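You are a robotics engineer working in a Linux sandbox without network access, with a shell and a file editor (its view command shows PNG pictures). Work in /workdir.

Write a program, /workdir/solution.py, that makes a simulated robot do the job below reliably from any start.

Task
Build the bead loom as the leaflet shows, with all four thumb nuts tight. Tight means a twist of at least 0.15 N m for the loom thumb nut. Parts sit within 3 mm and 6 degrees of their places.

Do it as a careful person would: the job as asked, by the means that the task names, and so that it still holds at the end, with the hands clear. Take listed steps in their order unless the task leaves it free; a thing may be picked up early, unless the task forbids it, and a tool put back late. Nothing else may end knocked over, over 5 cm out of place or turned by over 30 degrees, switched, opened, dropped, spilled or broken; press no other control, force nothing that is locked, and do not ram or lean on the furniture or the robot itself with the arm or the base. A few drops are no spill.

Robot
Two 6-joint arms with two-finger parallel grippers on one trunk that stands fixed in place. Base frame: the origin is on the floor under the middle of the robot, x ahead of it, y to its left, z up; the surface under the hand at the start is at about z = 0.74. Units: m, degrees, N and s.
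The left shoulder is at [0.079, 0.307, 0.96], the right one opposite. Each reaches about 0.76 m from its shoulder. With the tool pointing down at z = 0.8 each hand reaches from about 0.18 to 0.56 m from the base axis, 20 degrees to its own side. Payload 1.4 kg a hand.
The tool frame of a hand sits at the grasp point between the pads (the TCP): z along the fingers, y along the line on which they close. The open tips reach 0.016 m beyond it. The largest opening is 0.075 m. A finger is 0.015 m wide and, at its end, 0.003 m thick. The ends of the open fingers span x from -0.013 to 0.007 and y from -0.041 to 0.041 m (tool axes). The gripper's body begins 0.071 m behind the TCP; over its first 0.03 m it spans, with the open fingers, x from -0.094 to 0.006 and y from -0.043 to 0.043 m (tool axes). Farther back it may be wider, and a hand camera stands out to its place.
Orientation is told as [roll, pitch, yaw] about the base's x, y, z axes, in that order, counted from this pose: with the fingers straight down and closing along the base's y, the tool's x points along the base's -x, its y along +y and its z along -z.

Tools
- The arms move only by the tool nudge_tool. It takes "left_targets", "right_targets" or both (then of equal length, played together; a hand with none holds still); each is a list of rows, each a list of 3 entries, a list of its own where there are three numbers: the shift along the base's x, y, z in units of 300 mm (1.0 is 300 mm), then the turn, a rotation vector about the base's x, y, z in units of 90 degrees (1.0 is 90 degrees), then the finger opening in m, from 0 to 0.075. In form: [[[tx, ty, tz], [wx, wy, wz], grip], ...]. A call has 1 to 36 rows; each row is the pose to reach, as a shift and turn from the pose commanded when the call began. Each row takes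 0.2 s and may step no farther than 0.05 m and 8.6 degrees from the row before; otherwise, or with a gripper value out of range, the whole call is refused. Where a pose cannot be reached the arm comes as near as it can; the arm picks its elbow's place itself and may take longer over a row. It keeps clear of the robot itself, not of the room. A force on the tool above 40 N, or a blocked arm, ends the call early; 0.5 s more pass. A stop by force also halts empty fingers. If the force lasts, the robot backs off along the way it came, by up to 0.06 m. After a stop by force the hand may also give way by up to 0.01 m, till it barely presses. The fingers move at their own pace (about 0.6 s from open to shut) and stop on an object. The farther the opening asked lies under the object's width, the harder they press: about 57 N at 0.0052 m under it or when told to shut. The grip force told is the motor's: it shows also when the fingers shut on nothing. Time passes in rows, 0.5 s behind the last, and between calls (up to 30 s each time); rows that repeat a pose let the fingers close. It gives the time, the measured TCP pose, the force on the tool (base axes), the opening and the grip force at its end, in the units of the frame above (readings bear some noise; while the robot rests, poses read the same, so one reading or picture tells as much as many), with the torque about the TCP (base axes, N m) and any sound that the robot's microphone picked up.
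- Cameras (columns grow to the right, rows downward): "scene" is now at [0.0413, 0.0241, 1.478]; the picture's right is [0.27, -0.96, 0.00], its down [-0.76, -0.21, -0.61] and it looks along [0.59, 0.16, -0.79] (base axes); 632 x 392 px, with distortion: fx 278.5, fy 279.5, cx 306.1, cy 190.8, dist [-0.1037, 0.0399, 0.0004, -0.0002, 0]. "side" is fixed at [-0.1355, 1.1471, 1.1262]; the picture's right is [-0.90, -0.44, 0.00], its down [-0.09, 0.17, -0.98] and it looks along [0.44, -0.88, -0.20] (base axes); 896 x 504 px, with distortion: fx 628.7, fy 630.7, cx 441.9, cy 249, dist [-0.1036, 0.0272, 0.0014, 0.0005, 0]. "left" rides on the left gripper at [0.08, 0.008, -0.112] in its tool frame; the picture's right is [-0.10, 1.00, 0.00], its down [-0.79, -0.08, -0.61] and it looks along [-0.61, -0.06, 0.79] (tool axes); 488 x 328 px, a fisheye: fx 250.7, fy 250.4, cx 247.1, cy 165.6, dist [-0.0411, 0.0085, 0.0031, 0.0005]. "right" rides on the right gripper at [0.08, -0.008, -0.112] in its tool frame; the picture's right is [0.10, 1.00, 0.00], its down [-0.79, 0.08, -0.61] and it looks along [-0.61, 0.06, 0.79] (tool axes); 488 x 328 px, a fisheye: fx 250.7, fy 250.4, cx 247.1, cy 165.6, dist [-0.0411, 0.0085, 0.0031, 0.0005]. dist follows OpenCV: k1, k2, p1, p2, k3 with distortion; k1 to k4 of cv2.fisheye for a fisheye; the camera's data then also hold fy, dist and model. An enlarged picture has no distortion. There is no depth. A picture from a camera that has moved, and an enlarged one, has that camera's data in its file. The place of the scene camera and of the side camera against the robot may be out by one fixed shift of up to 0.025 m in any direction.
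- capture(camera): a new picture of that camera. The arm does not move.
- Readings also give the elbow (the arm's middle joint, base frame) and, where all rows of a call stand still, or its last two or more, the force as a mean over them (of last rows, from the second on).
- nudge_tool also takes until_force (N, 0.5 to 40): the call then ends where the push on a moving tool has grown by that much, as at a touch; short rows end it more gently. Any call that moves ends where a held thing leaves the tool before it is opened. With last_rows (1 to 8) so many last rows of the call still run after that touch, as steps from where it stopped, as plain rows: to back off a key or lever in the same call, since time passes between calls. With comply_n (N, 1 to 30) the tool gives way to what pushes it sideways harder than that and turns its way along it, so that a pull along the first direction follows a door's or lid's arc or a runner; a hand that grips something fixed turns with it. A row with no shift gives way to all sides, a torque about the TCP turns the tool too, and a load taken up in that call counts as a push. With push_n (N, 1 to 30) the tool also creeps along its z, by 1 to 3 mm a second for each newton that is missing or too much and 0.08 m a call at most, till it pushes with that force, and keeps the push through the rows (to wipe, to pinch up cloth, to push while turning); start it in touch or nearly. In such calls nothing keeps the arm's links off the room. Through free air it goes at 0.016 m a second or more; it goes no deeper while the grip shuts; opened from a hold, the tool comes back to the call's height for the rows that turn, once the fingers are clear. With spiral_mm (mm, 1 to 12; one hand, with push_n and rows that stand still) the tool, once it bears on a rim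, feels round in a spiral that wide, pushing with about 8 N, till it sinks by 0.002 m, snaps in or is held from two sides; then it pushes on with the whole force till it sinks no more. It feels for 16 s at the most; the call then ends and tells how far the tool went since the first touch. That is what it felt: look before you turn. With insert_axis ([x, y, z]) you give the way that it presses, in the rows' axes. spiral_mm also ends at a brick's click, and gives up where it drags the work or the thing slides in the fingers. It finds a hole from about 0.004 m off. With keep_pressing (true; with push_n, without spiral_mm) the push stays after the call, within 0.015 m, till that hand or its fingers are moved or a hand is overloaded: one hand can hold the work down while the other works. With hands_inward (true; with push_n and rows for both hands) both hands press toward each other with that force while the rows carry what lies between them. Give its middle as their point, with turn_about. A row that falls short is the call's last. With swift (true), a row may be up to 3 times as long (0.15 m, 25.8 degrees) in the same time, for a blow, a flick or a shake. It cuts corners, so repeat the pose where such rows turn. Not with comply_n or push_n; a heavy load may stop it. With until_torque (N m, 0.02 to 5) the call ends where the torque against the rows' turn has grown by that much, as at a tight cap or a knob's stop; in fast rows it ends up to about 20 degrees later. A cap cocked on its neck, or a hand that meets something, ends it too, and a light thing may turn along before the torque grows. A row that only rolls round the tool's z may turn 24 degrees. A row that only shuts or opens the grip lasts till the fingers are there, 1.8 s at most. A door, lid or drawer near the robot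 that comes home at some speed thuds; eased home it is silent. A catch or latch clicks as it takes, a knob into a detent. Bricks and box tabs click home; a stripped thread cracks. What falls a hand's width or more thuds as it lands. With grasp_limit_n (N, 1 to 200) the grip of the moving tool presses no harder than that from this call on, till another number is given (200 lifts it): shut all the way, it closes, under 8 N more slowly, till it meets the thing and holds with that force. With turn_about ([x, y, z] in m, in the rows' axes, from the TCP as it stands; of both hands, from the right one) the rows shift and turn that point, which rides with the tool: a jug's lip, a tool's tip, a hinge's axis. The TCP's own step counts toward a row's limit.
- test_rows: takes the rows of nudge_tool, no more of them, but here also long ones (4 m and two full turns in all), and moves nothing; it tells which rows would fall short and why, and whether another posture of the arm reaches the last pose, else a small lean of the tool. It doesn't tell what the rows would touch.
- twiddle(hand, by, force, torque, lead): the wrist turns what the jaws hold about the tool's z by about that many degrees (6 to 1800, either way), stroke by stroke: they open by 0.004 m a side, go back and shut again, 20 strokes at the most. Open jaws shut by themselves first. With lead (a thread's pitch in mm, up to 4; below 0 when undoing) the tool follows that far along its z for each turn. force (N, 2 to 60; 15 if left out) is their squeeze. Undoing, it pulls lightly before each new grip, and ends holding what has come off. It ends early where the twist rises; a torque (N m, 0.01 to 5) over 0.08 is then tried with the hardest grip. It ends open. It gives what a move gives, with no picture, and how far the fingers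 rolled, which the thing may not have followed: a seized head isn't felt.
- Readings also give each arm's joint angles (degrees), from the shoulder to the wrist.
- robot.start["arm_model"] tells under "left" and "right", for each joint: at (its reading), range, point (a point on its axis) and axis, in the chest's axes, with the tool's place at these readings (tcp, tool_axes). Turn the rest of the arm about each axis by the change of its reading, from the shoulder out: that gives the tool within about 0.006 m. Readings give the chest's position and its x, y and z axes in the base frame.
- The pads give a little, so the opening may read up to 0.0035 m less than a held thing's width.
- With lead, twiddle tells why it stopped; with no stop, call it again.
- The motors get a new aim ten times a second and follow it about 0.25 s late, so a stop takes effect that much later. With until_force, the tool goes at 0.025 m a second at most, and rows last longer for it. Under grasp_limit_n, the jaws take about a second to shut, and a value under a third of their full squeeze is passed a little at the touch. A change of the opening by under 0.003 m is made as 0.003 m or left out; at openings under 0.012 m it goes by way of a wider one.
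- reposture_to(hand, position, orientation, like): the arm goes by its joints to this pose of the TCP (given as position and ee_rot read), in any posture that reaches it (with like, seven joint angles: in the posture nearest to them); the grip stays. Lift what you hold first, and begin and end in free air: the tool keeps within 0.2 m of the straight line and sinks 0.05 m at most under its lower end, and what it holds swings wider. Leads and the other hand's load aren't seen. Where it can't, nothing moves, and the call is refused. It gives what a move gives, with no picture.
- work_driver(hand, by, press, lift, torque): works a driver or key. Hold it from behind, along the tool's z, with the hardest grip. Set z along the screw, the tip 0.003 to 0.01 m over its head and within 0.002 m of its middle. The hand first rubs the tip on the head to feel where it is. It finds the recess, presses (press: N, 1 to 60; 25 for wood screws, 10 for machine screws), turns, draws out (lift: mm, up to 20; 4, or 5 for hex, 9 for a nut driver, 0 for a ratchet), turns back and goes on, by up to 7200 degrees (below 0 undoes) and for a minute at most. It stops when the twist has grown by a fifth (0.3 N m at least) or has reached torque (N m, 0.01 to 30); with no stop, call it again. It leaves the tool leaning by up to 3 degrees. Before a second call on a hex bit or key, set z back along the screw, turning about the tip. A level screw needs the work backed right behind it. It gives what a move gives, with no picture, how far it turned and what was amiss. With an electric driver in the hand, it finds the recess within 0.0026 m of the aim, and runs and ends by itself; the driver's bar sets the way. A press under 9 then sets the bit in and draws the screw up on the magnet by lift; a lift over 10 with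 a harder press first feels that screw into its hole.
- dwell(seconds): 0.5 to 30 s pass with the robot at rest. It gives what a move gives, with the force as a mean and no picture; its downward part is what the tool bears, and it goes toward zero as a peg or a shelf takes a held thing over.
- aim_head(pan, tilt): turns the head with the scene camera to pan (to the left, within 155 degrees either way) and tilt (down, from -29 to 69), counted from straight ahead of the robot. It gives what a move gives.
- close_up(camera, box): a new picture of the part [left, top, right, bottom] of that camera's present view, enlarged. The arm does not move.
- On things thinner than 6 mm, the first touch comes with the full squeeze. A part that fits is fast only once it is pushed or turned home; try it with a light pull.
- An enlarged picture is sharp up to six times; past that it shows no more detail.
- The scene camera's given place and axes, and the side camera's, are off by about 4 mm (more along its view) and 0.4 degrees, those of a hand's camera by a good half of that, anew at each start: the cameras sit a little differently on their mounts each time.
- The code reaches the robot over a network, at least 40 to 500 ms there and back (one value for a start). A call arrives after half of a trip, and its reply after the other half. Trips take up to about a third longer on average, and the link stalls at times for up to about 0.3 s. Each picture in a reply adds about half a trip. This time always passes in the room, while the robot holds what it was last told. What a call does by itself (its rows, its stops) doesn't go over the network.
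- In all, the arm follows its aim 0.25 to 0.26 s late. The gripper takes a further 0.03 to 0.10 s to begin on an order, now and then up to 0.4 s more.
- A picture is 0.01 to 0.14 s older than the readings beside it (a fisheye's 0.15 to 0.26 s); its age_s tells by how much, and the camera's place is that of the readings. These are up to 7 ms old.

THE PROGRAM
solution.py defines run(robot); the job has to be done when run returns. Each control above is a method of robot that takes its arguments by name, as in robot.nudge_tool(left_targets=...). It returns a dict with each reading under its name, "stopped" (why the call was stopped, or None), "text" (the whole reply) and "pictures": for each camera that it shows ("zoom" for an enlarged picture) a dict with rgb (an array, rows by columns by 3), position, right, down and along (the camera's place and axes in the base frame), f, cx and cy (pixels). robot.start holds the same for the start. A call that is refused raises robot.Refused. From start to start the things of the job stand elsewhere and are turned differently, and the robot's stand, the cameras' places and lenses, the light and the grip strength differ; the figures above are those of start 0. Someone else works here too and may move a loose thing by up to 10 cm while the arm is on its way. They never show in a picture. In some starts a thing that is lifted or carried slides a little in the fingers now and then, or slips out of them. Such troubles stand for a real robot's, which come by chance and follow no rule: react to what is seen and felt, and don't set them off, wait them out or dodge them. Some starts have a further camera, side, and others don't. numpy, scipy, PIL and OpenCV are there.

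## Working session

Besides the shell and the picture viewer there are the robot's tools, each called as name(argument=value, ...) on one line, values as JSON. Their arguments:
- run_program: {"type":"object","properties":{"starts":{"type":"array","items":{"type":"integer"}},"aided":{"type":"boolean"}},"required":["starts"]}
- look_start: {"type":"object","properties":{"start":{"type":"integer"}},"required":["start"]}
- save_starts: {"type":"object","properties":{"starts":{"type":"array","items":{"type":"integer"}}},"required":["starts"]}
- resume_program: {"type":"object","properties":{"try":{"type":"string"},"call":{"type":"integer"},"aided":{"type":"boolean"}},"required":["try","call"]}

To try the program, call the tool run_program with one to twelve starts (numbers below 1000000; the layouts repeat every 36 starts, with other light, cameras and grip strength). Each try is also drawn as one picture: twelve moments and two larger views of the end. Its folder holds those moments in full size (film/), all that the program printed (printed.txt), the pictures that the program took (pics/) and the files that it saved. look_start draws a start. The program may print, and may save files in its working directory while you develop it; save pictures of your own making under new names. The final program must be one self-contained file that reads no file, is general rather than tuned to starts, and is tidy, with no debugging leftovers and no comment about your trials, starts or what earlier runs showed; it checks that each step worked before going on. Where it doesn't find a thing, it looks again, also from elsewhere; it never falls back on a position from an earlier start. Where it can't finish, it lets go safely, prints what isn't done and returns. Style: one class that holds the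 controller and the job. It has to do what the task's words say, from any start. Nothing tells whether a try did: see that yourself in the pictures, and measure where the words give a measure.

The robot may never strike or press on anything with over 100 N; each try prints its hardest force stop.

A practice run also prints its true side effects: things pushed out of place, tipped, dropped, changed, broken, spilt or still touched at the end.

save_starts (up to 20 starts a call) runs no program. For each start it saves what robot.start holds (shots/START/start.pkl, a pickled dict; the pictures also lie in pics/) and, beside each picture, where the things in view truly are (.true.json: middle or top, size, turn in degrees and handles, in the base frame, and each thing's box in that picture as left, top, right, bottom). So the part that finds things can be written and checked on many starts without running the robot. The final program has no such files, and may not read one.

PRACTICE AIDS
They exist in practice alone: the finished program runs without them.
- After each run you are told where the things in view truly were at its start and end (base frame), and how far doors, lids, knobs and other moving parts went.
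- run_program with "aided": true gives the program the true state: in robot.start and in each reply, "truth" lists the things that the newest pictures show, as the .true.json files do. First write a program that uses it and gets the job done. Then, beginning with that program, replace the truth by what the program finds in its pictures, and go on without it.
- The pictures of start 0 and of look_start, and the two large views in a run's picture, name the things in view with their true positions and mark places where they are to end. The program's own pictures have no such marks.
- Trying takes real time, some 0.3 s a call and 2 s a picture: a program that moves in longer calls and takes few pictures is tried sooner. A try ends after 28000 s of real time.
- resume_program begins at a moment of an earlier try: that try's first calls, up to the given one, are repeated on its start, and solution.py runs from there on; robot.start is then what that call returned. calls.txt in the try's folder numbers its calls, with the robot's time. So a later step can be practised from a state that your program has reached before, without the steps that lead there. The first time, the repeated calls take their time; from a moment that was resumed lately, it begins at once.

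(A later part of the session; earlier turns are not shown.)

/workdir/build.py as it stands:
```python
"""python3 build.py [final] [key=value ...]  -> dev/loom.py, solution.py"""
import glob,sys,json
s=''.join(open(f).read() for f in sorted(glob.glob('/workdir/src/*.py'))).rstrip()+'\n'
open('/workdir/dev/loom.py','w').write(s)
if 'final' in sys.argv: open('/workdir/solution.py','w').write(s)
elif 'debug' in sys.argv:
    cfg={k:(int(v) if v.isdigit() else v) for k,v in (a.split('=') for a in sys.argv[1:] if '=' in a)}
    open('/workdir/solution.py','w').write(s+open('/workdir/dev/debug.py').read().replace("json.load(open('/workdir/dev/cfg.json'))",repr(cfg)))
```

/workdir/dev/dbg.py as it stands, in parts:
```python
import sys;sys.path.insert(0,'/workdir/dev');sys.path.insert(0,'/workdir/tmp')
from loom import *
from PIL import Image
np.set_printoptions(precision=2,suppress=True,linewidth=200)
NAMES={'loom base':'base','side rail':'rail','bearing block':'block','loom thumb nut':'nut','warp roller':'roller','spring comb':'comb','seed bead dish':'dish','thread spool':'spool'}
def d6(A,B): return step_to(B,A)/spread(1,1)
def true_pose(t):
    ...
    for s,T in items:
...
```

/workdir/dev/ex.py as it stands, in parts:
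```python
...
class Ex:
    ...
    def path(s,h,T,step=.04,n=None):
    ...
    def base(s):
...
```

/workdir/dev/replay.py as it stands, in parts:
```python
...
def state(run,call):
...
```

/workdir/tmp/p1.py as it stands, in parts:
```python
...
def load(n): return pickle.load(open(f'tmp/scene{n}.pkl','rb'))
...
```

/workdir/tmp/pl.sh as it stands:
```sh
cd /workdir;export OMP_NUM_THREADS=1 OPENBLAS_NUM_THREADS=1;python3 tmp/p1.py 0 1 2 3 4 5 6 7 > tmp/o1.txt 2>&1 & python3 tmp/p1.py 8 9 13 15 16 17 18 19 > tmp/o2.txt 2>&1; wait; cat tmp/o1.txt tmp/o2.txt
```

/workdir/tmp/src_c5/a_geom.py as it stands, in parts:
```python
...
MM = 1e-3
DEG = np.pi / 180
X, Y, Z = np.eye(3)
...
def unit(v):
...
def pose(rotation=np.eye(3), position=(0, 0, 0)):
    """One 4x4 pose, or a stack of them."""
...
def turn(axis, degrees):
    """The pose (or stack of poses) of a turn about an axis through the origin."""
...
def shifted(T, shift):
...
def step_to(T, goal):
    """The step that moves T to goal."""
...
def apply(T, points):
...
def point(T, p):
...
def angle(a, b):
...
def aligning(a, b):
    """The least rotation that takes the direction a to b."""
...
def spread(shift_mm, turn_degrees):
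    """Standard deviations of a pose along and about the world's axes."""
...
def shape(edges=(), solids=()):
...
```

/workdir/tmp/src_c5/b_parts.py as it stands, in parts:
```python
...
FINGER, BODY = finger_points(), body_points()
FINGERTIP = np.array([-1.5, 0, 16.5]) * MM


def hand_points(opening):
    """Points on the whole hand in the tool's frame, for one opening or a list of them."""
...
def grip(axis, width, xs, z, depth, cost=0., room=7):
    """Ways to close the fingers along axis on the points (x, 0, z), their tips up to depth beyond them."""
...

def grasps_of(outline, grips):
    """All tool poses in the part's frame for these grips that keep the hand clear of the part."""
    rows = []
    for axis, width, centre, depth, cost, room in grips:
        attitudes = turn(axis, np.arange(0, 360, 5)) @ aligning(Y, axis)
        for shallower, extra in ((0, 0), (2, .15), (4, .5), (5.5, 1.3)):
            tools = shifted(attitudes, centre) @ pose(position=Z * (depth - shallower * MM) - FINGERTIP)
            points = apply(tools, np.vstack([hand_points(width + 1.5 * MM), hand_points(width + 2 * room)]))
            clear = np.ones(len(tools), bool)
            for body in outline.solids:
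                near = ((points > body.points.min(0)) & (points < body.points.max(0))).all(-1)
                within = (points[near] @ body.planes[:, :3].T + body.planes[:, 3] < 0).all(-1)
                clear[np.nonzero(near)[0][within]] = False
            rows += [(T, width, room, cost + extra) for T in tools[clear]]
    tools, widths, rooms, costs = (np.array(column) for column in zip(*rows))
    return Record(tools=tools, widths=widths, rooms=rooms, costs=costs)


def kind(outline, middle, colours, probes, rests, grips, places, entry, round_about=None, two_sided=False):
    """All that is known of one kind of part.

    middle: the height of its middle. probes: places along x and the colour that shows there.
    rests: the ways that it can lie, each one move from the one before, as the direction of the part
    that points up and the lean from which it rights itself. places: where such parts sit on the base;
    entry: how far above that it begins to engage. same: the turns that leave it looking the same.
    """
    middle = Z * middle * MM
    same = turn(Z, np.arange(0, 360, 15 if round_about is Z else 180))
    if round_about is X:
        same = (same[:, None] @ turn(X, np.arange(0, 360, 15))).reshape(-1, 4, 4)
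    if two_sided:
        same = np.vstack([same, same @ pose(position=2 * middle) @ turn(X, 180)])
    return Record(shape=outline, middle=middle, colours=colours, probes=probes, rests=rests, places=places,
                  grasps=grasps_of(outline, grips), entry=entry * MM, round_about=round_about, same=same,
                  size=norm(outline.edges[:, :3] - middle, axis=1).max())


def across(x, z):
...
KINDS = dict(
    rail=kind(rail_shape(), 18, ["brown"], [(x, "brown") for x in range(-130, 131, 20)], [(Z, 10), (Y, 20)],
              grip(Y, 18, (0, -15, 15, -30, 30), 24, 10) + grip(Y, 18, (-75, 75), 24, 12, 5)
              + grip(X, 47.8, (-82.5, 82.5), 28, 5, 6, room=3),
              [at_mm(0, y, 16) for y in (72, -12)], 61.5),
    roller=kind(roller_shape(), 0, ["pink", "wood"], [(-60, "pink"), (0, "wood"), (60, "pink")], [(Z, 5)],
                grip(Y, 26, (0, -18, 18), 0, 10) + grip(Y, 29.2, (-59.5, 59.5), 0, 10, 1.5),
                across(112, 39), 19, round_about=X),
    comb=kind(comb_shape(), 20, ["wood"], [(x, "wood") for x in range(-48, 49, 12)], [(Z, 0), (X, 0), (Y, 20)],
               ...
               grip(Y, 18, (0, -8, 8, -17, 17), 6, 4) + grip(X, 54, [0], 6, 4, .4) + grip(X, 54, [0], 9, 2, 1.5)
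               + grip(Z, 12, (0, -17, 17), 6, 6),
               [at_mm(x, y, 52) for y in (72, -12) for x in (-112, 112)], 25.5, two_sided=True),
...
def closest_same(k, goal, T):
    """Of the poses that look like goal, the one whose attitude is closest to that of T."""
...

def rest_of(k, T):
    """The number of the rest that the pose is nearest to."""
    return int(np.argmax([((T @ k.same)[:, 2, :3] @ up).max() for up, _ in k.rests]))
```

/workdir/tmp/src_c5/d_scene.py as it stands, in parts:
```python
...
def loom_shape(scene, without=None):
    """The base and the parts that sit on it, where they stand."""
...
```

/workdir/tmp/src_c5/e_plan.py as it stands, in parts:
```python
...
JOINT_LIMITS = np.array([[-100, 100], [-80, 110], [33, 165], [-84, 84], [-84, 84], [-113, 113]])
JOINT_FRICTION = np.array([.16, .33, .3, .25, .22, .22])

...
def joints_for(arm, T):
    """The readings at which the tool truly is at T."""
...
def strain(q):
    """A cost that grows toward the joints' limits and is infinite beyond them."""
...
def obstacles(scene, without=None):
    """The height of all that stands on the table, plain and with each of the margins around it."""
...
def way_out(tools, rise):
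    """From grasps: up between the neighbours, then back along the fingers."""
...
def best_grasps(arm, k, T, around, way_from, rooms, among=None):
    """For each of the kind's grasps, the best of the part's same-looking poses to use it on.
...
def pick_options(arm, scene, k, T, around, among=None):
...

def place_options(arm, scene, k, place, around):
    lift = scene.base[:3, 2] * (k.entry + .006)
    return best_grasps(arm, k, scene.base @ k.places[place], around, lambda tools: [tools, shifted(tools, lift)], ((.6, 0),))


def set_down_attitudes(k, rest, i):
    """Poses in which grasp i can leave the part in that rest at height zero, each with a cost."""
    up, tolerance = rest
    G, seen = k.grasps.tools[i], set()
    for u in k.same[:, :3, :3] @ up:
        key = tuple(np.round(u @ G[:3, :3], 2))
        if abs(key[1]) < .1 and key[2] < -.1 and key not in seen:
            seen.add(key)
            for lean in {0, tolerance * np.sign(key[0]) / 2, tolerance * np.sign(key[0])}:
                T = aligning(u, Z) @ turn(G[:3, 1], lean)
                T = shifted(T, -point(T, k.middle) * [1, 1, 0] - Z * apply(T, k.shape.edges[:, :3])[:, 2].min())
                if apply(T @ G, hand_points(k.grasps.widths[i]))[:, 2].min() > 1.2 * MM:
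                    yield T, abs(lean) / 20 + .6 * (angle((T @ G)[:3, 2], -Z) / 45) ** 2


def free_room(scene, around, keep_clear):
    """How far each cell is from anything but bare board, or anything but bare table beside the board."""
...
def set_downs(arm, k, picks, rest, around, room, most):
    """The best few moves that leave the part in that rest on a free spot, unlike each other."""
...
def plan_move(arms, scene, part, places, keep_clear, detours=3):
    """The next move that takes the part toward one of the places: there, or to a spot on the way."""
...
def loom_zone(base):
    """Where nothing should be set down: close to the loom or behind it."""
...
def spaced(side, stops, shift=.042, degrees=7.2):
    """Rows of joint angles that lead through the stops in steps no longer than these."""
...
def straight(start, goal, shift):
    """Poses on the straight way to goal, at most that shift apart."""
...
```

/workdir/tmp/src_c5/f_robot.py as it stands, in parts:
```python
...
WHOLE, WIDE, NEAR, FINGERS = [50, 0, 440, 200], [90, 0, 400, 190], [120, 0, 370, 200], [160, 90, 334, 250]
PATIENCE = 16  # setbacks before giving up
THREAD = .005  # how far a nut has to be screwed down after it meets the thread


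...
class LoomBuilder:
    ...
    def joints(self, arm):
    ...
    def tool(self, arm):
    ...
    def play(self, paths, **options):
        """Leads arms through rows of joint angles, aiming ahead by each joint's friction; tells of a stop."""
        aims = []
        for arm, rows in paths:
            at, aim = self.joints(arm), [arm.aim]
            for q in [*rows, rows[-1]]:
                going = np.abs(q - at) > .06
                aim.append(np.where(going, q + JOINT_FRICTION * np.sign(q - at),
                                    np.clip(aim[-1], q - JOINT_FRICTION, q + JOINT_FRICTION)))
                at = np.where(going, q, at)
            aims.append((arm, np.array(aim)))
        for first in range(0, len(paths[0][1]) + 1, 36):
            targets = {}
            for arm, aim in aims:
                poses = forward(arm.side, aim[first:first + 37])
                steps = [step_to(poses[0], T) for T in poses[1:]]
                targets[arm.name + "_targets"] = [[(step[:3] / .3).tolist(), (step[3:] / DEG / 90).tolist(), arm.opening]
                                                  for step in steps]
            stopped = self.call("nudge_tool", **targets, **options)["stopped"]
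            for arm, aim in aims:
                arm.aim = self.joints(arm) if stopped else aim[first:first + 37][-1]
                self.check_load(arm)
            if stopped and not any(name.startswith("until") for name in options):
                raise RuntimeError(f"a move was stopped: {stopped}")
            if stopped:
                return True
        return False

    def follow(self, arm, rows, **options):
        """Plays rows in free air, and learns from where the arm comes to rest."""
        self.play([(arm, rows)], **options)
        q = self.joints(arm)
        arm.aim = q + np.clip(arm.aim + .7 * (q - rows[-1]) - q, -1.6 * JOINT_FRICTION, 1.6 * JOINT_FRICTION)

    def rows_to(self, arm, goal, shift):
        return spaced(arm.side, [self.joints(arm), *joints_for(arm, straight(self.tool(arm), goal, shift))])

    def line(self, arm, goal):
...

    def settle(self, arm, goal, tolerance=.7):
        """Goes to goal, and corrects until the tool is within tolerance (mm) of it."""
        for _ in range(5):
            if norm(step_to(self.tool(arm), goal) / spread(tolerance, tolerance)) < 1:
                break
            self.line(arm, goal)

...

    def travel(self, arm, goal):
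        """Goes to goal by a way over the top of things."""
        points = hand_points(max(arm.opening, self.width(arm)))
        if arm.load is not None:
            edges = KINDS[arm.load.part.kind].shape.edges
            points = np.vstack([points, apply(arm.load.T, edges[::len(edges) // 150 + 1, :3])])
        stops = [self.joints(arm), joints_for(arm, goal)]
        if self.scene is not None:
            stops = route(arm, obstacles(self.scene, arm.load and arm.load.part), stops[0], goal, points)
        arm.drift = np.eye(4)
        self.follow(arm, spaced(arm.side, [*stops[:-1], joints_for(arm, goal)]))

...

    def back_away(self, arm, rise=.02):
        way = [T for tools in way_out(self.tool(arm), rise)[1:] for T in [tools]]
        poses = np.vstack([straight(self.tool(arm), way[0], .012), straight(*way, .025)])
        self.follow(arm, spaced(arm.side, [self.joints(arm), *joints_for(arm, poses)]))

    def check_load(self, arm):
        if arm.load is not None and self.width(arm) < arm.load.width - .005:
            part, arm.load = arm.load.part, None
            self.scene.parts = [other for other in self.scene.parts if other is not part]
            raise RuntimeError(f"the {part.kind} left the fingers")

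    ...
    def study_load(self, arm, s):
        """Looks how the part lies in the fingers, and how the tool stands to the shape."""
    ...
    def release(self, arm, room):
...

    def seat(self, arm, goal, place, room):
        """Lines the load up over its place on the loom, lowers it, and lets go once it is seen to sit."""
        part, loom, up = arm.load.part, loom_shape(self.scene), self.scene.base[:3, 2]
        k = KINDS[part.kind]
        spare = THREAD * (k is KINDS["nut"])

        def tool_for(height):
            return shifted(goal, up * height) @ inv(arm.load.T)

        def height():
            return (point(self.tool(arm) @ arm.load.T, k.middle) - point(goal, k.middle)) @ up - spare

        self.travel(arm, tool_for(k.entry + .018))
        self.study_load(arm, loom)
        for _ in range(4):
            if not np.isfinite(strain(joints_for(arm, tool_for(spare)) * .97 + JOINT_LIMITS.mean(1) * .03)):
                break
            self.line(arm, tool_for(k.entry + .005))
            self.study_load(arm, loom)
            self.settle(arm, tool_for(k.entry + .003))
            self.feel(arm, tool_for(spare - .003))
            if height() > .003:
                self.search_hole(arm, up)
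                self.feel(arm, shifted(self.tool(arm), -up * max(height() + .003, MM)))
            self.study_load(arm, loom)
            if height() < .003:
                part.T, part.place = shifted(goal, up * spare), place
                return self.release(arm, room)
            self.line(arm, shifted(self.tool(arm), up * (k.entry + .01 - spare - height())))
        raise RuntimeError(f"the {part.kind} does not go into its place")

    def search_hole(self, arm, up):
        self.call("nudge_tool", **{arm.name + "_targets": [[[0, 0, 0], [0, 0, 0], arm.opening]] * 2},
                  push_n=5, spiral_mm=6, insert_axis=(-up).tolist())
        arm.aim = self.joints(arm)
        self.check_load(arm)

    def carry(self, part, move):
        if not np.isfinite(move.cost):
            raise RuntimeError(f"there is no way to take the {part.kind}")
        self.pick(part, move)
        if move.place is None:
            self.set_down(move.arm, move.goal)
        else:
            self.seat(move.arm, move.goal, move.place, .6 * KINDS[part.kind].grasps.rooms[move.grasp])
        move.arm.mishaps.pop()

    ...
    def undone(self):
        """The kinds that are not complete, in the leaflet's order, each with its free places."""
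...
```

View /workdir/tmp/a.png

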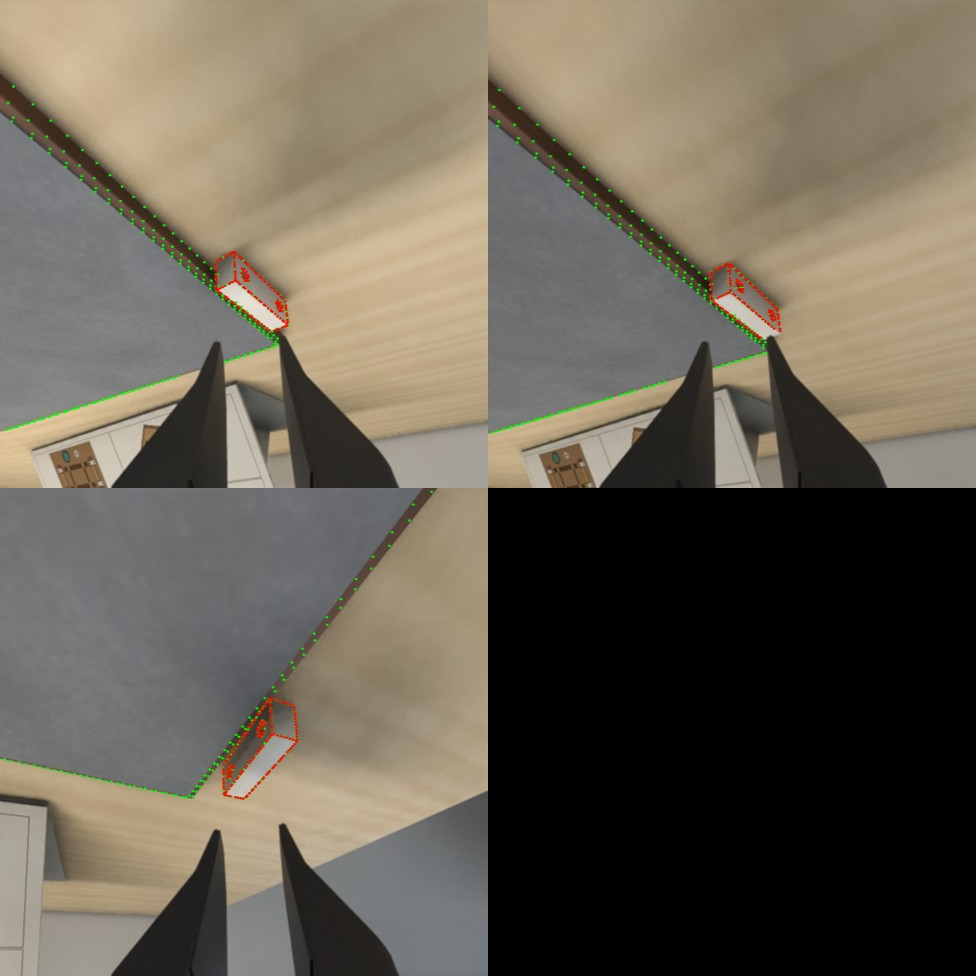

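View /workdir/tmp/b.png

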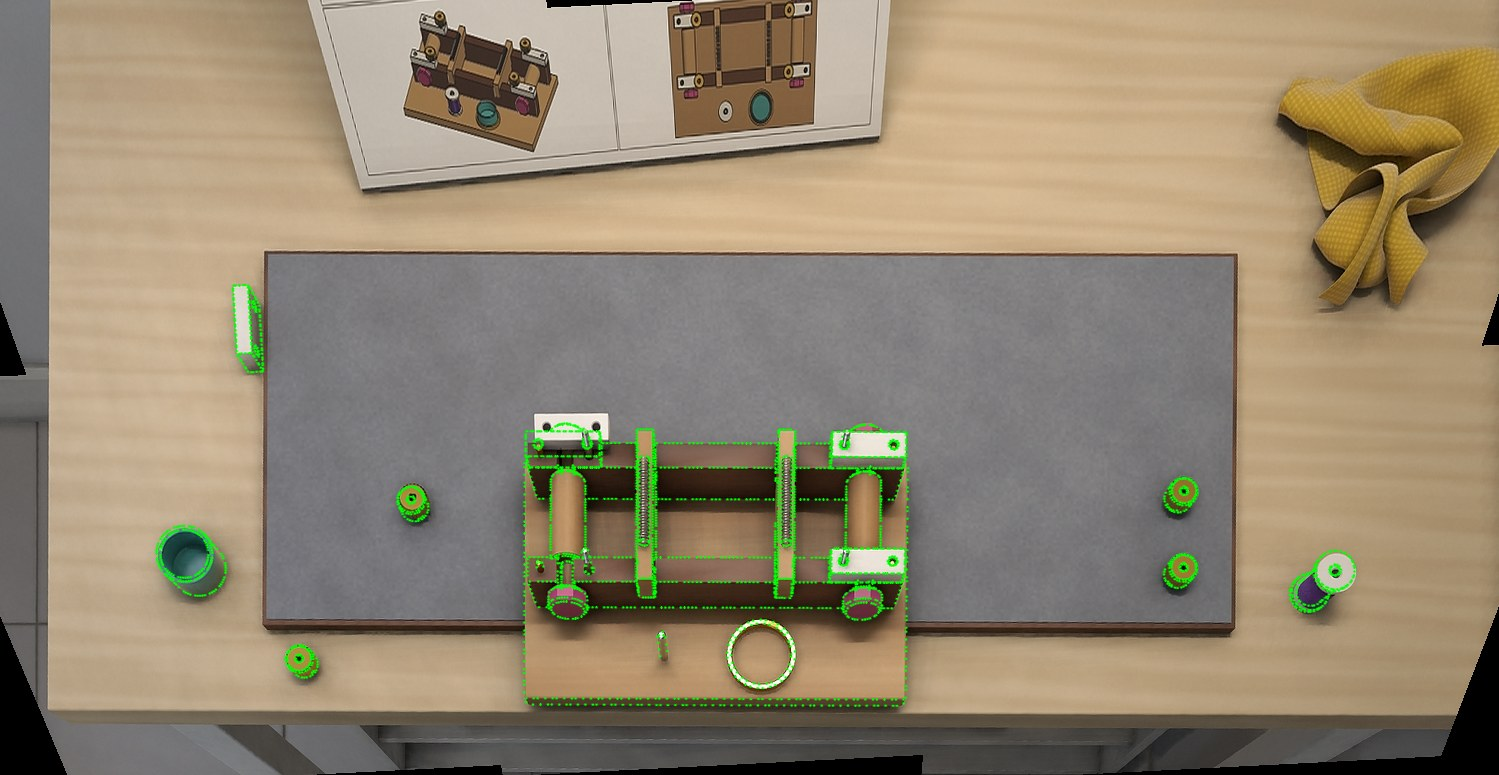

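```bash
cd /workdir; cat > tmp/ed1.py <<'EOF'
import re
def sub(f,a,b):
    s=open(f).read(); assert s.count(a)==1,(f,a,s.count(a)); open(f,'w').write(s.replace(a,b))
def between(f,a,b,new):
    s=open(f).read(); i=s.index(a); j=s.index(b,i); open(f,'w').write(s[:i]+new+s[j:])
F,E,B,D,A,C='src/f_robot.py','src/e_plan.py','src/b_parts.py','src/d_scene.py','src/a_geom.py','src/c_match.py'
EOF
cat > tmp/ed2.py <<'EOF'
exec(open('tmp/ed1.py').read())
sub(E,"[.16, .33, .3, .25, .22, .22]","[.13, .42, .21, .23, .18, .17]")
between(F,"                going = np.abs(q - at) > .06","            aims.append((arm","""                aim.append(q + np.clip(aim[-1] - at + 3 * (q - at), -JOINT_FRICTION, JOINT_FRICTION))
                at = q
""")
between(F,"    def follow(self","    def rows_to",'''    def follow(self, arm, rows, **options):
        """Plays rows, and unless they are stopped, learns from where the arm comes to rest."""
        stopped = self.play([(arm, rows)], **options)
        if not stopped:
            q = self.joints(arm)
            arm.aim = q + np.clip(arm.aim + .6 * (q - rows[-1]) - q, -JOINT_FRICTION - .7, JOINT_FRICTION + .7)
        return stopped

''')
between(F,"    def settle(self","    def travel",'''    def settle(self, arm, goal, tolerance=.9, tries=4):
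        """Goes to goal, and corrects until the tool is within tolerance (mm; twice as much in height) of it."""
        for _ in range(tries):
            if norm(step_to(self.tool(arm), goal) / spread((tolerance, tolerance, 2 * tolerance), tolerance)) < 1:
                break
            self.line(arm, goal)

    def feel(self, arm, goal, force=8):
        """Goes straight toward goal until something is in the way; gives the distance that is left."""
        way = goal[:3, 3] - self.tool(arm)[:3, 3]
        left, way = norm(way), unit(way)
        for _ in range(5):
            self.follow(arm, self.rows_to(arm, goal, .005), until_force=force)
            before, left = left, (goal[:3, 3] - self.tool(arm)[:3, 3]) @ way
            if left < .004 or before - left < .001:
                break
            goal = shifted(self.tool(arm), left * way)
        return left

''')
between(F,"    def back_away(self","    def check_load",'''    def back_away(self, arm, rise=.02):
        start, above, clear = way_out(self.tool(arm), rise)
        poses = np.vstack([straight(start, above, .012), straight(above, clear, .025)])
        self.follow(arm, spaced(arm.side, [self.joints(arm), *joints_for(arm, poses)]))

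''')
between(F,"    def seat(self","    def carry(self",'''    def seat(self, arm, goal, place, room):
        """Lowers the load into its place on the loom, and lets go once it is seen to sit.

        It dips the load lightly, at spots ever farther around the one that the camera gives, until it sinks.
        """
        part, loom, up = arm.load.part, loom_shape(self.scene), self.scene.base[:3, 2]
        k = KINDS[part.kind]
        spare = THREAD * (k is KINDS["nut"])
        goal, entry = shifted(goal, up * spare), k.entry - spare

        def over(height, aside=0):
            return shifted(goal, up * height + aside) @ inv(arm.load.T)

        def height():
            return (point(self.tool(arm) @ arm.load.T, k.middle) - point(goal, k.middle)) @ up

        def straight_to(level):
            return shifted(self.tool(arm), up * (level - height()))

        self.travel(arm, over(entry + .018))
        self.study_load(arm, loom)
        for i in range(DIPS):
            if not np.isfinite(strain(joints_for(arm, over(0)) * .97 + JOINT_LIMITS.mean(1) * .03)):
                break
            if i % 4 == 0:
                self.line(arm, over(entry + .005))
                self.study_load(arm, loom)
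            self.settle(arm, over(entry + .003, point(turn(Z, 137.5 * i), X * 1.5 * MM * np.cbrt(i))), tries=2 if i else 4)
            self.play([(arm, self.rows_to(arm, straight_to(entry - .005), .004))])
            if height() < entry - .0022:
                self.feel(arm, straight_to(-.003))
                self.study_load(arm, loom)
                if sits(k, self.tool(arm) @ arm.load.T, goal):
                    part.T, part.place = goal, place
                    return self.release(arm, room)
            self.line(arm, straight_to(entry + .004))
        raise RuntimeError(f"the {part.kind} does not go into its place")

''')
sub(F,"PATIENCE = 16  # setbacks before giving up\n","PATIENCE = 16  # setbacks before giving up\nDIPS = 16  # tries at a place before the part is taken anew\n")
sub(B,'''def rest_of(k, T):''','''def sits(k, T, goal):
    """Whether a part at T is in the place goal, as far as a hand's camera can tell."""
    off, turned = point(T, k.middle) - point(goal, k.middle), step_to(closest_same(k, goal, T), T)[3:]
    return off[2] < .003 and norm(off[:2]) < .004 and norm(turned) < 8 * DEG


def rest_of(k, T):''')
sub(B,"across(112, 39), 19,","across(112, 39), 25,")
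between(B,"def grasps_of(","def kind(",'''def inside(s, points):
    """Which points lie in one of the shape's solids."""
    result = np.zeros(points.shape[:-1], bool)
    for body in s.solids:
        near = ((points > body.points.min(0)) & (points < body.points.max(0))).all(-1)
        result[near] |= (points[near] @ body.planes[:, :3].T + body.planes[:, 3] < 0).all(-1)
    return result


def grasps_of(outline, grips):
    """All tool poses in the part's frame for these grips, with enough pad on the part and the hand clear of it."""
    rows = []
    for axis, width, centre, depth, cost, room in grips:
        attitudes = turn(axis, np.arange(0, 360, 5)) @ aligning(Y, axis)
        hand = np.vstack([hand_points(width + 1.5 * MM), hand_points(width + 2 * room)])
        for shallower, extra in ((0, 0), (2, .15), (4, .5), (5.5, 1.3)):
            tools = shifted(attitudes, centre) @ pose(position=Z * (depth - shallower * MM) - FINGERTIP)
            holds = inside(outline, apply(tools, PAD + Y * (width / 2 - MM))).sum(-1) >= 5
            rows += [(T, width, room, cost + extra) for T in tools[holds & ~inside(outline, apply(tools, hand)).any(-1)]]
    tools, widths, rooms, costs = (np.array(column) for column in zip(*rows))
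    return Record(tools=tools, widths=widths, rooms=rooms, costs=costs)


''')
sub(B,"FINGERTIP = np.array([-1.5, 0, 16.5]) * MM\n","FINGERTIP = np.array([-1.5, 0, 16.5]) * MM\nPAD = np.array([(x, 0, z) for x in range(-8, 6, 2) for z in np.arange(15.5, 0, -2)]) * MM\n")
sub(B,"+ grip(Z, 12, (0, -17, 17), 6, 6),","+ grip(Z, 12, (0, -17, 17), 6, 6) + grip(Z, 12, (0, -10, 10), 6, -2, 1.5) + grip(Z, 12, [0], 6, -8, 3),")
between(E,"def place_options(","def set_down_attitudes",'''def place_options(arm, scene, k, place, around):
    """The grasps with which a part can be put in that place. A strong slant blurs what the camera sees of it."""
    lift = scene.base[:3, 2] * (k.entry + .006)
    seats = best_grasps(arm, k, scene.base @ k.places[place], around, lambda tools: [tools, shifted(tools, lift)], ((.6, 0),))
    seats.costs += (angle((seats.poses @ k.grasps.tools)[:, :3, 2], -Z) / 42) ** 4
    return seats


''')
EOF
export OMP_NUM_THREADS=1 OPENBLAS_NUM_THREADS=1
cat > tmp/gc.py <<'EOF'
import sys;sys.path.insert(0,'dev')
from loom import *
print({n:len(k.grasps.tools) for n,k in KINDS.items()})
EOF
python3 build.py; python3 tmp/gc.py; python3 tmp/ed2.py; python3 build.py; python3 tmp/gc.py; ls tmp/scene*.pkl; time bash tmp/pl.sh
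```

```text
{'rail': 1307, 'roller': 1076, 'comb': 1806, 'block': 2880, 'nut': 576, 'dish': 288, 'spool': 288}
tmp/scene0.pkl
tmp/scene1.pkl
tmp/scene13.pkl
tmp/scene15.pkl
tmp/scene16.pkl
tmp/scene17.pkl
tmp/scene18.pkl
tmp/scene19.pkl
tmp/scene2.pkl
tmp/scene3.pkl
tmp/scene4.pkl
tmp/scene5.pkl
tmp/scene6.pkl
tmp/scene7.pkl
tmp/scene8.pkl
tmp/scene9.pkl
Traceback (most recent call last):
  File "/workdir/tmp/p1.py", line 3, in <module>
    from dbg import *;from data import *
    ^^^^^^^^^^^^^^^^^
  File "/workdir/dev/dbg.py", line 2, in <module>
    from loom import *
  File "/workdir/dev/loom.py", line 357, in <module>
    spool=kind(spool_shape(), 16, ["white", "purple"], [(0, "purple")], [(Z, 20), (X, 20)], grip(Y, 30, [0], 16, 12),
          ~~~~^^^^^^^^^^^^^^^^^^^^^^^^^^^^^^^^^^^^^^^^^^^^^^^^^^^^^^^^^^^^^^^^^^^^^^^^^^^^^^^^^^^^^^^^^^^^^^^^^^^^^^^
  File "/workdir/dev/loom.py", line 324, in kind
    grasps=grasps_of(outline, grips), entry=entry * MM, round_about=round_about, same=same,
           ~~~~~~~~~^^^^^^^^^^^^^^^^
  File "/workdir/dev/loom.py", line 305, in grasps_of
    tools, widths, rooms, costs = (np.array(column) for column in zip(*rows))
    ^^^^^^^^^^^^^^^^^^^^^^^^^^^
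ValueError: not enough values to unpack (expected 4, got 0)
Traceback (most recent call last):
  File "/workdir/tmp/p1.py", line 3, in <module>
    from dbg import *;from data import *
    ^^^^^^^^^^^^^^^^^
  File "/workdir/dev/dbg.py", line 2, in <module>
    from loom import *
  File "/workdir/dev/loom.py", line 357, in <module>
    spool=kind(spool_shape(), 16, ["white", "purple"], [(0, "purple")], [(Z, 20), (X, 20)], grip(Y, 30, [0], 16, 12),
          ~~~~^^^^^^^^^^^^^^^^^^^^^^^^^^^^^^^^^^^^^^^^^^^^^^^^^^^^^^^^^^^^^^^^^^^^^^^^^^^^^^^^^^^^^^^^^^^^^^^^^^^^^^^
  File "/workdir/dev/loom.py", line 324, in kind
    grasps=grasps_of(outline, grips), entry=entry * MM, round_about=round_about, same=same,
           ~~~~~~~~~^^^^^^^^^^^^^^^^
  File "/workdir/dev/loom.py", line 305, in grasps_of
    tools, widths, rooms, costs = (np.array(column) for column in zip(*rows))
    ^^^^^^^^^^^^^^^^^^^^^^^^^^^
ValueError: not enough values to unpack (expected 4, got 0)Traceback (most recent call last):
  File "/workdir/tmp/gc.py", line 2, in <module>
    from loom import *
  File "/workdir/dev/loom.py", line 357, in <module>
    spool=kind(spool_shape(), 16, ["white", "purple"], [(0, "purple")], [(Z, 20), (X, 20)], grip(Y, 30, [0], 16, 12),
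          ~~~~^^^^^^^^^^^^^^^^^^^^^^^^^^^^^^^^^^^^^^^^^^^^^^^^^^^^^^^^^^^^^^^^^^^^^^^^^^^^^^^^^^^^^^^^^^^^^^^^^^^^^^^
               [at_mm(*PEG, 16)], 37, round_about=Z, two_sided=True))
               ^^^^^^^^^^^^^^^^^^^^^^^^^^^^^^^^^^^^^^^^^^^^^^^^^^^^^
  File "/workdir/dev/loom.py", line 324, in kind
    grasps=grasps_of(outline, grips), entry=entry * MM, round_about=round_about, same=same,
           ~~~~~~~~~^^^^^^^^^^^^^^^^
  File "/workdir/dev/loom.py", line 305, in grasps_of
    tools, widths, rooms, costs = (np.array(column) for column in zip(*rows))
    ^^^^^^^^^^^^^^^^^^^^^^^^^^^
ValueError: not enough values to unpack (expected 4, got 0)

real	0m4.066s
user	0m6.992s
sys	0m0.766s
```

```bash
cd /workdir; export OMP_NUM_THREADS=1 OPENBLAS_NUM_THREADS=1; sed -i 's/apply(tools, PAD + Y \* (width \/ 2 - MM))/apply(tools, PAD)/' src/b_parts.py; python3 build.py; python3 tmp/gc.py; time bash tmp/pl.sh
```

```text
{'rail': 1307, 'roller': 1076, 'comb': 1806, 'block': 3905, 'nut': 576, 'dish': 288, 'spool': 288}
import 5.2
0 36s 
1 37s 
2 42s comb l10.9/t25->rest1; comb l4.4/t55->rest0
3 31s nut l5.2/t35
4 34s 
5 41s roller l5.1/t43->rest0; FAIL nut [(array([0.48, 0.51, 0.75]), 180)]
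6 34s block r4.5/t45; FAIL nut [(array([0.58, 0.14, 0.75]), 0)]
7 36s 
import 5.4
8 65s block l6.1/t45; block r7.0/t43; block l11.1/t25->rest1; block l5.5/t55->rest0; FAIL nut [(array([0.58, 0.11, 0.74]), 9)]
9 49s block l6.1/t30->rest0; FAIL nut [(array([0.58, 0.14, 0.75]), 0)]
13 37s 
15 32s roller l5.0/t46
16 32s block r7.9/t51->rest0
17 37s roller r9.9/t23->rest0
18 32s 
19 43s block l4.6/t31; block r10.3/t21->rest1; block r5.6/t55->rest0
real	5m32.965s
user	9m53.020s
sys	0m24.028s
```

```bash
cd /workdir; export OMP_NUM_THREADS=1 OPENBLAS_NUM_THREADS=1; python3 tmp/lg.py 020 0 1 3 4 5 6 7 | cut -c1-900; python3 tmp/lg.py 019 | cut -c1-700
```

```text
== 0 t=1720: spo~R <44 near s0.08 -0 0 0 0 0 0> !!44 the spool does not lie as it was seen!! {52 gone [(spool)] new [spool[353 -87 750. ]m1.01]} spo~R rai0R rai1L rol0L rol1R com1R com0L blo1R blo0L <299 world s0.58 -1 4 -2 2 0 -0> blo3R blo2L <376 spiral+> nut1R T1#13 nut0L T0#14 nut3R T3#13 nut2L T2#13 dis0L <765 near s0.58 -1 -0 -1 -0 3 0> spo0R
== 1 t=1563: dis~L rai0L rai1R rol0L rol1R com0L com1R blo0L blo1R <315 spiral+> blo2L <345 spiral-> <355 spiral-> <368 spiral-> blo3R <398 held s0.52 -1 0 -0 0 2 -0> <405 spiral+> nut0L T0#13 nut1R T1#14 nut3R <638 spiral-> T3#14 nut2L <747 spiral-> <759 spiral-> T2#13 dis0L <850 world s0.55 -1 2 -4 -0 -1 -0> spo0R
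== 3 t=1551: spo~R rai1R rai0L rol1L <143 world s0.52 5 3 -2 -0 1 -0> rol0R com0R com1L <253 spiral+> blo2R blo3L <314 spiral-> <328 spiral-> <341 spiral-> <353 spiral-> !!356 the block does not go into its place!! blo3L <370 near s0.56 0 -1 -1 -2 -1 -0> !!373 the fingers did not close on the block as expected!! {382 gone [(block)] new [block[555 403 750]m0.95]} blo3L <404 spiral+> blo0R blo1L <455 held s0.5 -2 -0 -0 0 1 -0> nut2R T2#13 nut3L T3#14 nut0R T0#13 nut1L <778 spiral+> {790 gone [(nut, 1)] new [nut[411  95 765]m0.88]} !!790 there is no way to take the nut!! !!796 there is no way to take the nut!! !!802 there is no way to take the nut!! !!808 there is no way to take the nut!! !!814 there is no way to take the nut!!
== 4 t=1271: {65 gone [(nut)] new [nut[420.  363 749]m0.78]} rai0R <75 world s0.58 -3 -0 -5 -0 -0 -0> <82 spiral-> rai1L rol0L rol1R <170 spiral-> <172 held s0.32 -1 -0 -1 0 2 0> com0L com1R blo0L blo1R blo3R <303 held s0.48 -2 0 -1 -0 -0 -0> <305 held s0.49 -2 0 -1 -0 -0 -0> blo2L !!327 the fingers met something on their way to the block!! blo2L nut1R T1#13 nut0L <476 spiral-> T0#14 nut3R <586 spiral-> T3#14 nut2L <686 stop  {} stopped in row 6 (left hand): the held thing left the tool; > !!686 the nut left the fingers!! {693 new [nut[407 471 754. ]m0.73]} nut~L(c7) {719 gone [(nut)] new [nut[430 255 760]m0.84]} nut2L <734 spiral+> {746 gone [(nut, 2)] new [nut[436  96 765]m0.71]} !!746 there is no way to take the nut!! {752 gone [(nut)] new [nut[436  96 765]m0.71]} !!752 there is no way to take the nut!! {758 gone [(nut)] new [nut[436  96 765]m0.71]} !!758 there is no way to take the n
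== 5 t=1857: dis~L spo~R rai1L <127 spiral+> rai0R <161 spiral-> <163 held s0.43 3 -0 3 -0 2 -0> rol0R <195 spiral+> rol1L(c4) com1L com0R blo2R blo3L blo0L <372 spiral-> <385 spiral+> <394 spiral+> <407 spiral+> <409 held s0.29 -1 -0 -0 -0 1 -0> !!410 the block does not go into its place!! blo0R blo1L(c3) <471 spiral-> <484 spiral-> <497 spiral-> <510 spiral-> !!513 the block does not go into its place!! blo1L(c4) <527 world s0.5 4 -1 -1 0 -0 -0> nut3L T3#14 nut2R T2#13 nut0R T0#13 nut~L(c9) {872 gone [(nut)] new [nut[473.  306.  760]m0.84]} nut1L(c4) <903 spiral+> {915 gone [(nut, 1)] new [nut[416 156 775]m0.72]} !!915 there is no way to take the nut!! {921 gone [(nut)] new [nut[416 156 775]m0.71]} !!921 there is no way to take the nut!! {927 gone [(nut)] new [nut[416 156 775]m0.71]} !!927 there is no way to take the nut!! {933 gone [(nut)] new [nut[416 156 775]m0.71]} !!933 there is n
== 6 t=1635: spo~R nut~L dis~L rai0R rai1L rol0L rol1R <220 near s0.08 -1 1 -0 0 0 -1> !!220 the roller does not lie as it was seen!! {228 gone [(roller)] new [roller[ 635 -180  764]m0.95]} rol1R com0L com1R blo0L blo1R blo2L blo3R(c3) nut0L T0#14 nut1R T1#13 nut2L T2#14 nut3R T3#14 dis0L spo0R <847 held s0.51 -2 -0 -1 -0 -0 -0> <849 held s0.52 -2 -0 -1 -0 -0 -0> <854 spiral+> <856 held s0.52 -3 -0 -0 -0 -0 0>
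== 7 t=1573: spo~R dis~L rai0L <128 spiral+> <141 spiral+> <154 spiral+> rai1R rol1R rol0L com0L <253 held s0.47 2 0 1 -0 -1 0> <255 held s0.48 2 0 1 -0 -1 0> <262 held s0.49 2 0 1 0 -1 0> com1R blo1R blo0L blo2R <358 world s0.55 3 0 -6 -0 -1 -0> <373 held s0.42 -4 0 -1 -0 1 0> <383 spiral+> blo3L nut0L T0#13 nut1R T1#14 nut3R <636 held s0.49 -3 -0 -1 0 -0 0> T3#13 nut2L <737 spiral+> T2#13 dis0L spo0R
== 0 t=1995: spo~R rai0R rai1L rol0L rol1R <163 near s0.05 1 0 0 -0 0 -2> !!163 the roller is not where it was!! {171 gone [(roller)] new [roller[ 704 -255  754]m0.91]} rol1R com1R com0L blo1R blo0L <282 world s0.56 -1 5 -3 2 0 -0> blo3R blo2L nut1R <377 spiral-> <389 spiral-> <401 spiral-> <413 spiral-> !!416 the nut does not go into its place!! nut1R <444 spiral-> <456 spiral+> T1#14 nut0L <555 spiral-> <567 spiral-> T0#16 nut3R T3#13 nut2L <773 spiral-> <785 spiral-> <797 spiral-> !!800 the nut does not go into its place!! nut2L <839 spiral-> <851 spiral-> <864 spiral-> !!867 the nut does not go into its place!! {879 gone [(nut)] new [nut[335 261 750. ]m0.93]} nut2L <903 spiral-> <915 spi
== 2 t=1510: spo~R rai0R rai1L <119 held s0.52 -2 0 0 -0 -1 -0> rol0L rol1R com1R com~L(c11) com~L(c4) com0L <281 spiral+> blo1R blo0L blo3R blo2L <401 spiral-> <405 held s0.53 0 -0 -0 -0 -6 -0> nut1R T1#13 nut0L T0#15 nut3R T3#13 nut2L T2#14 dis0L <810 world s0.55 -0 -0 -4 1 -1 0> <817 held s0.54 0 -0 -3 0 -1 -0> spo0R
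== 3 t=633: spo~R <48 held s0.43 -0 0 -3 -0 -1 -0> rai1R rai0L rol1L <143 world s0.52 5 3 -2 -0 1 -0> rol0R <189 stop  {} stopped in row 7 (right hand): the held thing left the tool;> !!189 the roller left the fingers!! {196 new [roller[ 576 -218  765]m0.96]} rol0R com1L com0R <263 held s0.5 1 -0 2 -0 0 -0> blo2R blo3L blo0R blo1L <369 held s0.51 -2 -0 -1 -0 2 0> nut2R <413 spiral-> <425 spiral-> <437 spiral-> !!440 the nut does not go into its place!!
== 5 t=685: dis~L spo~R {103 gone [(rail), (rail), (roller), (roller), (dish), (comb), (comb), (nut), (nut)] new [rail[563 289 749]m1.03, rail[ 563 -135.   750]m1.00, roller[ 688 -180.   765]m0.95, roller[718 419 762]m0.92, dish[466 414 750. ]m0.87, comb[477 347 750]m0.94, comb[ 477 -193  750. ]m0.94, nut[ 513 -262  750. ]m0.94, nut[ 453 -263  750. ]m0.94]} rai1L <122 spiral+> rai0R <144 held s0.51 -1 -0 -3 -0 -0 -0> rol0R <163 world s0.44 5 -1 -3 -0 2 -0> <163 near s0.48 1 0 2 0 -2 0> rol1L(c4) <199 stop  {} stopped in row 6 (left hand): the held thing left the tool; > !!199 the roller left the fingers!! {206 new [roller[748 369 759]m0.92]} rol~L(c6) {232 gone [(roller)] new [roller[545.  2
```

```bash
cd /workdir; export OMP_NUM_THREADS=1 OPENBLAS_NUM_THREADS=1; cat > tmp/q1.py <<'EOF'
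import sys,time;sys.path.insert(0,'dev')
from replay import *
def desc(m,k):
    if not np.isfinite(m.cost): return 'none'
    T=m.start@k.grasps.tools[m.grasp];G=m.goal@k.grasps.tools[m.grasp]
    return f"{m.arm.name[0]} c{m.cost:.1f} tilt {angle(T[:3,2],-Z):.0f}->{angle(G[:3,2],-Z):.0f} "+(f'place{m.place}' if m.place is not None else f'rest{rest_of(k,m.goal)} {m.goal[:3,3].round(3)}')
def plan(run,call,name):
    b=state(run,call);k=KINDS[name];free=dict(b.undone())[name]
    for a in b.arms: a.mishaps=[]
    for p in b.scene.parts:
        if p.kind==name and p.place is None:
            t=time.time();m=plan_move(b.arms,b.scene,p,free,loom_zone(b.scene.base));print(run,call,p.T[:3,3].round(3),'rest',rest_of(k,p.T),round(angle(p.T[:3,2],Z)),desc(m,k),f'{time.time()-t:.0f}s')
if __name__=='__main__':
    for a in sys.argv[1:]:
        r,c,n=a.split(':');plan(r,int(c),n)
EOF
python3 tmp/q1.py 020_start5:860:nut 020_start5:872:nut 020_start3:760:nut 020_start4:693:nut 020_start4:719:nut 020_start8:526:block; grep CARRY runs/020_start5/log.txt | tail -2
```

```text
020_start5 860 [0.49 0.5  0.75] rest 2 180 l c14.7 tilt 0->0 rest2 [0.48 0.3  0.76] 8s
020_start5 872 [0.47 0.31 0.76] rest 1 90 l c9.3 tilt 29->65 place1 1s
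020_start3 760 [0.38 0.44 0.75] rest 1 90 l c5.1 tilt 35->54 place1 1s
020_start4 693 [0.41 0.47 0.75] rest 2 180 l c11.0 tilt 40->50 rest1 [0.43 0.25 0.76] 2s
020_start4 719 [0.43 0.26 0.76] rest 1 90 l c6.0 tilt 37->55 place2 1s
020_start8 526 [0.67 0.37 0.75] rest 1 90 l c11.1 tilt 25->25 rest1 [0.49 0.3  0.76] 6s
[843] CARRY nut [494.2 502.9 754. ] -> [474.3 305.7 760.8] left cost 9.2 tilt 40 grasp [-8.8  0.  -5.8] q [ 44.  60.  83.  37. -40.  92.] [ 13.  34. 126. -10. -40. -45.]
[872] CARRY nut [473.  306.  760.8] -> 1 left cost 3.7 tilt 29 grasp [-13.8   0.   14.3] q [-13.  68.  56.  73.  25. -25.] [ -0.  29. 120.  28. -65. -87.]
```

```bash
cd /workdir; export OMP_NUM_THREADS=1 OPENBLAS_NUM_THREADS=1; cat > tmp/q2.py <<'EOF'
from q1 import *
for run,call in (('020_start5',872),('020_start3',760),('020_start4',719)):
    b=state(run,call);k=KINDS['nut'];S=b.scene;p=[p for p in S.parts if p.kind=='nut' and p.place is None][0]
    around=obstacles(S,p);room=free_room(S,around,loom_zone(S.base));arm=b.arms[0];arm.mishaps=[]
    print(run,'axis',p.T[:3,2].round(2))
    picks=pick_options(arm,S,k,p.T,around)
    ok=np.flatnonzero(np.isfinite(picks.costs));print(len(ok),picks.costs.min())
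    ways=sorted(((picks.costs[i]+k.grasps.costs[i]+c,i,round(angle((picks.poses[i]@k.grasps.tools[i])[:3,2],-Z)),round(angle((T@k.grasps.tools[i])[:3,2],-Z)),round(angle(T[:3,2],Z))) for i in ok for T,c in set_down_attitudes(k,k.rests[0],i)))
    print([tuple(np.round(w,1).tolist()) for w in ways[:8]])
    for m in set_downs(arm,k,picks,k.rests[0],around,room,3): print(desc(m,k))
EOF
cd /workdir; PYTHONPATH=tmp python3 tmp/q2.py
```

```text
Traceback (most recent call last):
  File "/workdir/tmp/q2.py", line 1, in <module>
    from q1 import *
  File "/workdir/tmp/q1.py", line 2, in <module>
    from replay import *
  File "/workdir/dev/replay.py", line 1, in <module>
    from dbg import *
  File "/workdir/dev/dbg.py", line 2, in <module>
    from loom import *
  File "/workdir/dev/loom.py", line 11, in <module>
    import cv2
ModuleNotFoundError: No module named 'cv2'
```

```bash
cd /workdir; export OMP_NUM_THREADS=1 OPENBLAS_NUM_THREADS=1; python3 tmp/q2.py
```

```text
020_start5 axis [ 0.7  -0.71  0.  ]
131 1.2103486768744001e-05
[]
020_start3 axis [0.07 1.   0.  ]
172 8.833211958306214e-06
[]
020_start4 axis [0.71 0.7  0.01]
180 2.666577452837603e-05
[]
```

```bash
cd /workdir; export OMP_NUM_THREADS=1 OPENBLAS_NUM_THREADS=1; cat > tmp/q3.py <<'EOF'
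from q1 import *
run,call='020_start4',719
b=state(run,call);k=KINDS['nut'];S=b.scene;p=[p for p in S.parts if p.kind=='nut' and p.place is None][0]
around=obstacles(S,p);arm=b.arms[0];arm.mishaps=[]
picks=pick_options(arm,S,k,p.T,around)
for i in range(72):
    G=k.grasps.tools[i];key=Z@G[:3,:3];zs=[]
    for lean in (0,9,18,-18):
        T=turn(G[:3,1],lean*np.sign(key[0]));T=shifted(T,-Z*apply(T,k.shape.edges[:,:3])[:,2].min());zs.append((round(angle((T@G)[:3,2],-Z)),round(1000*apply(T@G,hand_points(.021))[:,2].min())))
    if key[2]<0: print(i,key.round(2),picks.costs[i].round(1),round(angle((picks.poses[i]@G)[:3,2],-Z)),zs)
EOF
python3 tmp/q3.py
```

```text
19 [-1.    0.   -0.09] 0.0 5 [(85, -85), (94, -105), (103, -122), (67, -35)]
20 [-0.98  0.   -0.17] 0.0 10 [(80, -72), (89, -93), (98, -112), (62, -21)]
21 [-0.97  0.   -0.26] 0.1 15 [(75, -59), (84, -81), (93, -102), (57, -6)]
22 [-0.94  0.   -0.34] 0.1 20 [(70, -45), (79, -69), (88, -90), (52, 1)]
23 [-0.91  0.   -0.42] 0.5 25 [(65, -31), (74, -55), (83, -78), (47, 1)]
24 [-0.87  0.   -0.5 ] 1.1 30 [(60, -17), (69, -42), (78, -65), (42, 2)]
25 [-0.82  0.   -0.57] inf 90 [(55, -2), (64, -27), (73, -52), (37, 2)]
26 [-0.77  0.   -0.64] inf 90 [(50, 0), (59, -13), (68, -38), (32, 2)]
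27 [-0.71  0.   -0.71] inf 90 [(45, 0), (54, 1), (63, -24), (27, 2)]
28 [-0.64  0.   -0.77] inf 90 [(40, 0), (49, 1), (58, -9), (22, 3)]
29 [-0.57  0.   -0.82] inf 90 [(35, 0), (44, 1), (53, 1), (17, 3)]
30 [-0.5   0.   -0.87] inf 90 [(30, 1), (39, 1), (48, 1), (12, 4)]
31 [-0.42  0.   -0.91] inf 90 [(25, 1), (34, 1), (43, 1), (7, 4)]
32 [-0.34  0.   -0.94] inf 90 [(20, 1), (29, 1), (38, 2), (2, 5)]
33 [-0.26  0.   -0.97] inf 90 [(15, 2), (24, 2), (33, 2), (3, 5)]
34 [-0.17  0.   -0.98] inf 90 [(10, 2), (19, 2), (28, 2), (8, 4)]
35 [-0.09  0.   -1.  ] inf 90 [(5, 3), (14, 3), (23, 3), (13, 3)]
36 [-0.  0. -1.] inf 90 [(0, 3), (9, 3), (18, 3), (18, 3)]
37 [ 0.09  0.   -1.  ] inf 90 [(5, 3), (14, 3), (23, 3), (13, 3)]
38 [ 0.17  0.   -0.98] inf 90 [(10, 2), (19, 2), (28, 2), (8, 4)]
39 [ 0.26  0.   -0.97] inf 90 [(15, 2), (24, 2), (33, 2), (3, 5)]
40 [ 0.34  0.   -0.94] inf 90 [(20, 1), (29, 1), (38, 2), (2, 5)]
41 [ 0.42  0.   -0.91] inf 90 [(25, 1), (34, 1), (43, -4), (7, 4)]
42 [ 0.5   0.   -0.87] inf 90 [(30, 1), (39, 1), (48, -14), (12, 4)]
43 [ 0.57  0.   -0.82] inf 90 [(35, 0), (44, -7), (53, -23), (17, 3)]
44 [ 0.64  0.   -0.77] inf 90 [(40, 0), (49, -16), (58, -33), (22, 3)]
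45 [ 0.71  0.   -0.71] inf 90 [(45, -10), (54, -26), (63, -42), (27, 2)]
46 [ 0.77  0.   -0.64] inf 90 [(50, -19), (59, -35), (68, -50), (32, 2)]
47 [ 0.82  0.   -0.57] inf 90 [(55, -29), (64, -44), (73, -58), (37, 2)]
48 [ 0.87  0.   -0.5 ] inf 90 [(60, -38), (69, -53), (78, -66), (42, -2)]
49 [ 0.91  0.   -0.42] inf 90 [(65, -47), (74, -60), (83, -73), (47, -12)]
50 [ 0.94  0.   -0.34] inf 90 [(70, -55), (79, -68), (88, -81), (52, -22)]
51 [ 0.97  0.   -0.26] inf 90 [(75, -63), (84, -75), (93, -95), (57, -31)]
52 [ 0.98  0.   -0.17] inf 90 [(80, -70), (89, -83), (98, -113), (62, -40)]
53 [ 1.    0.   -0.09] inf 90 [(85, -78), (94, -99), (103, -131), (67, -49)]
54 [ 1.  0. -0.] inf 90 [(90, -85), (99, -117), (108, -147), (72, -57)]
```

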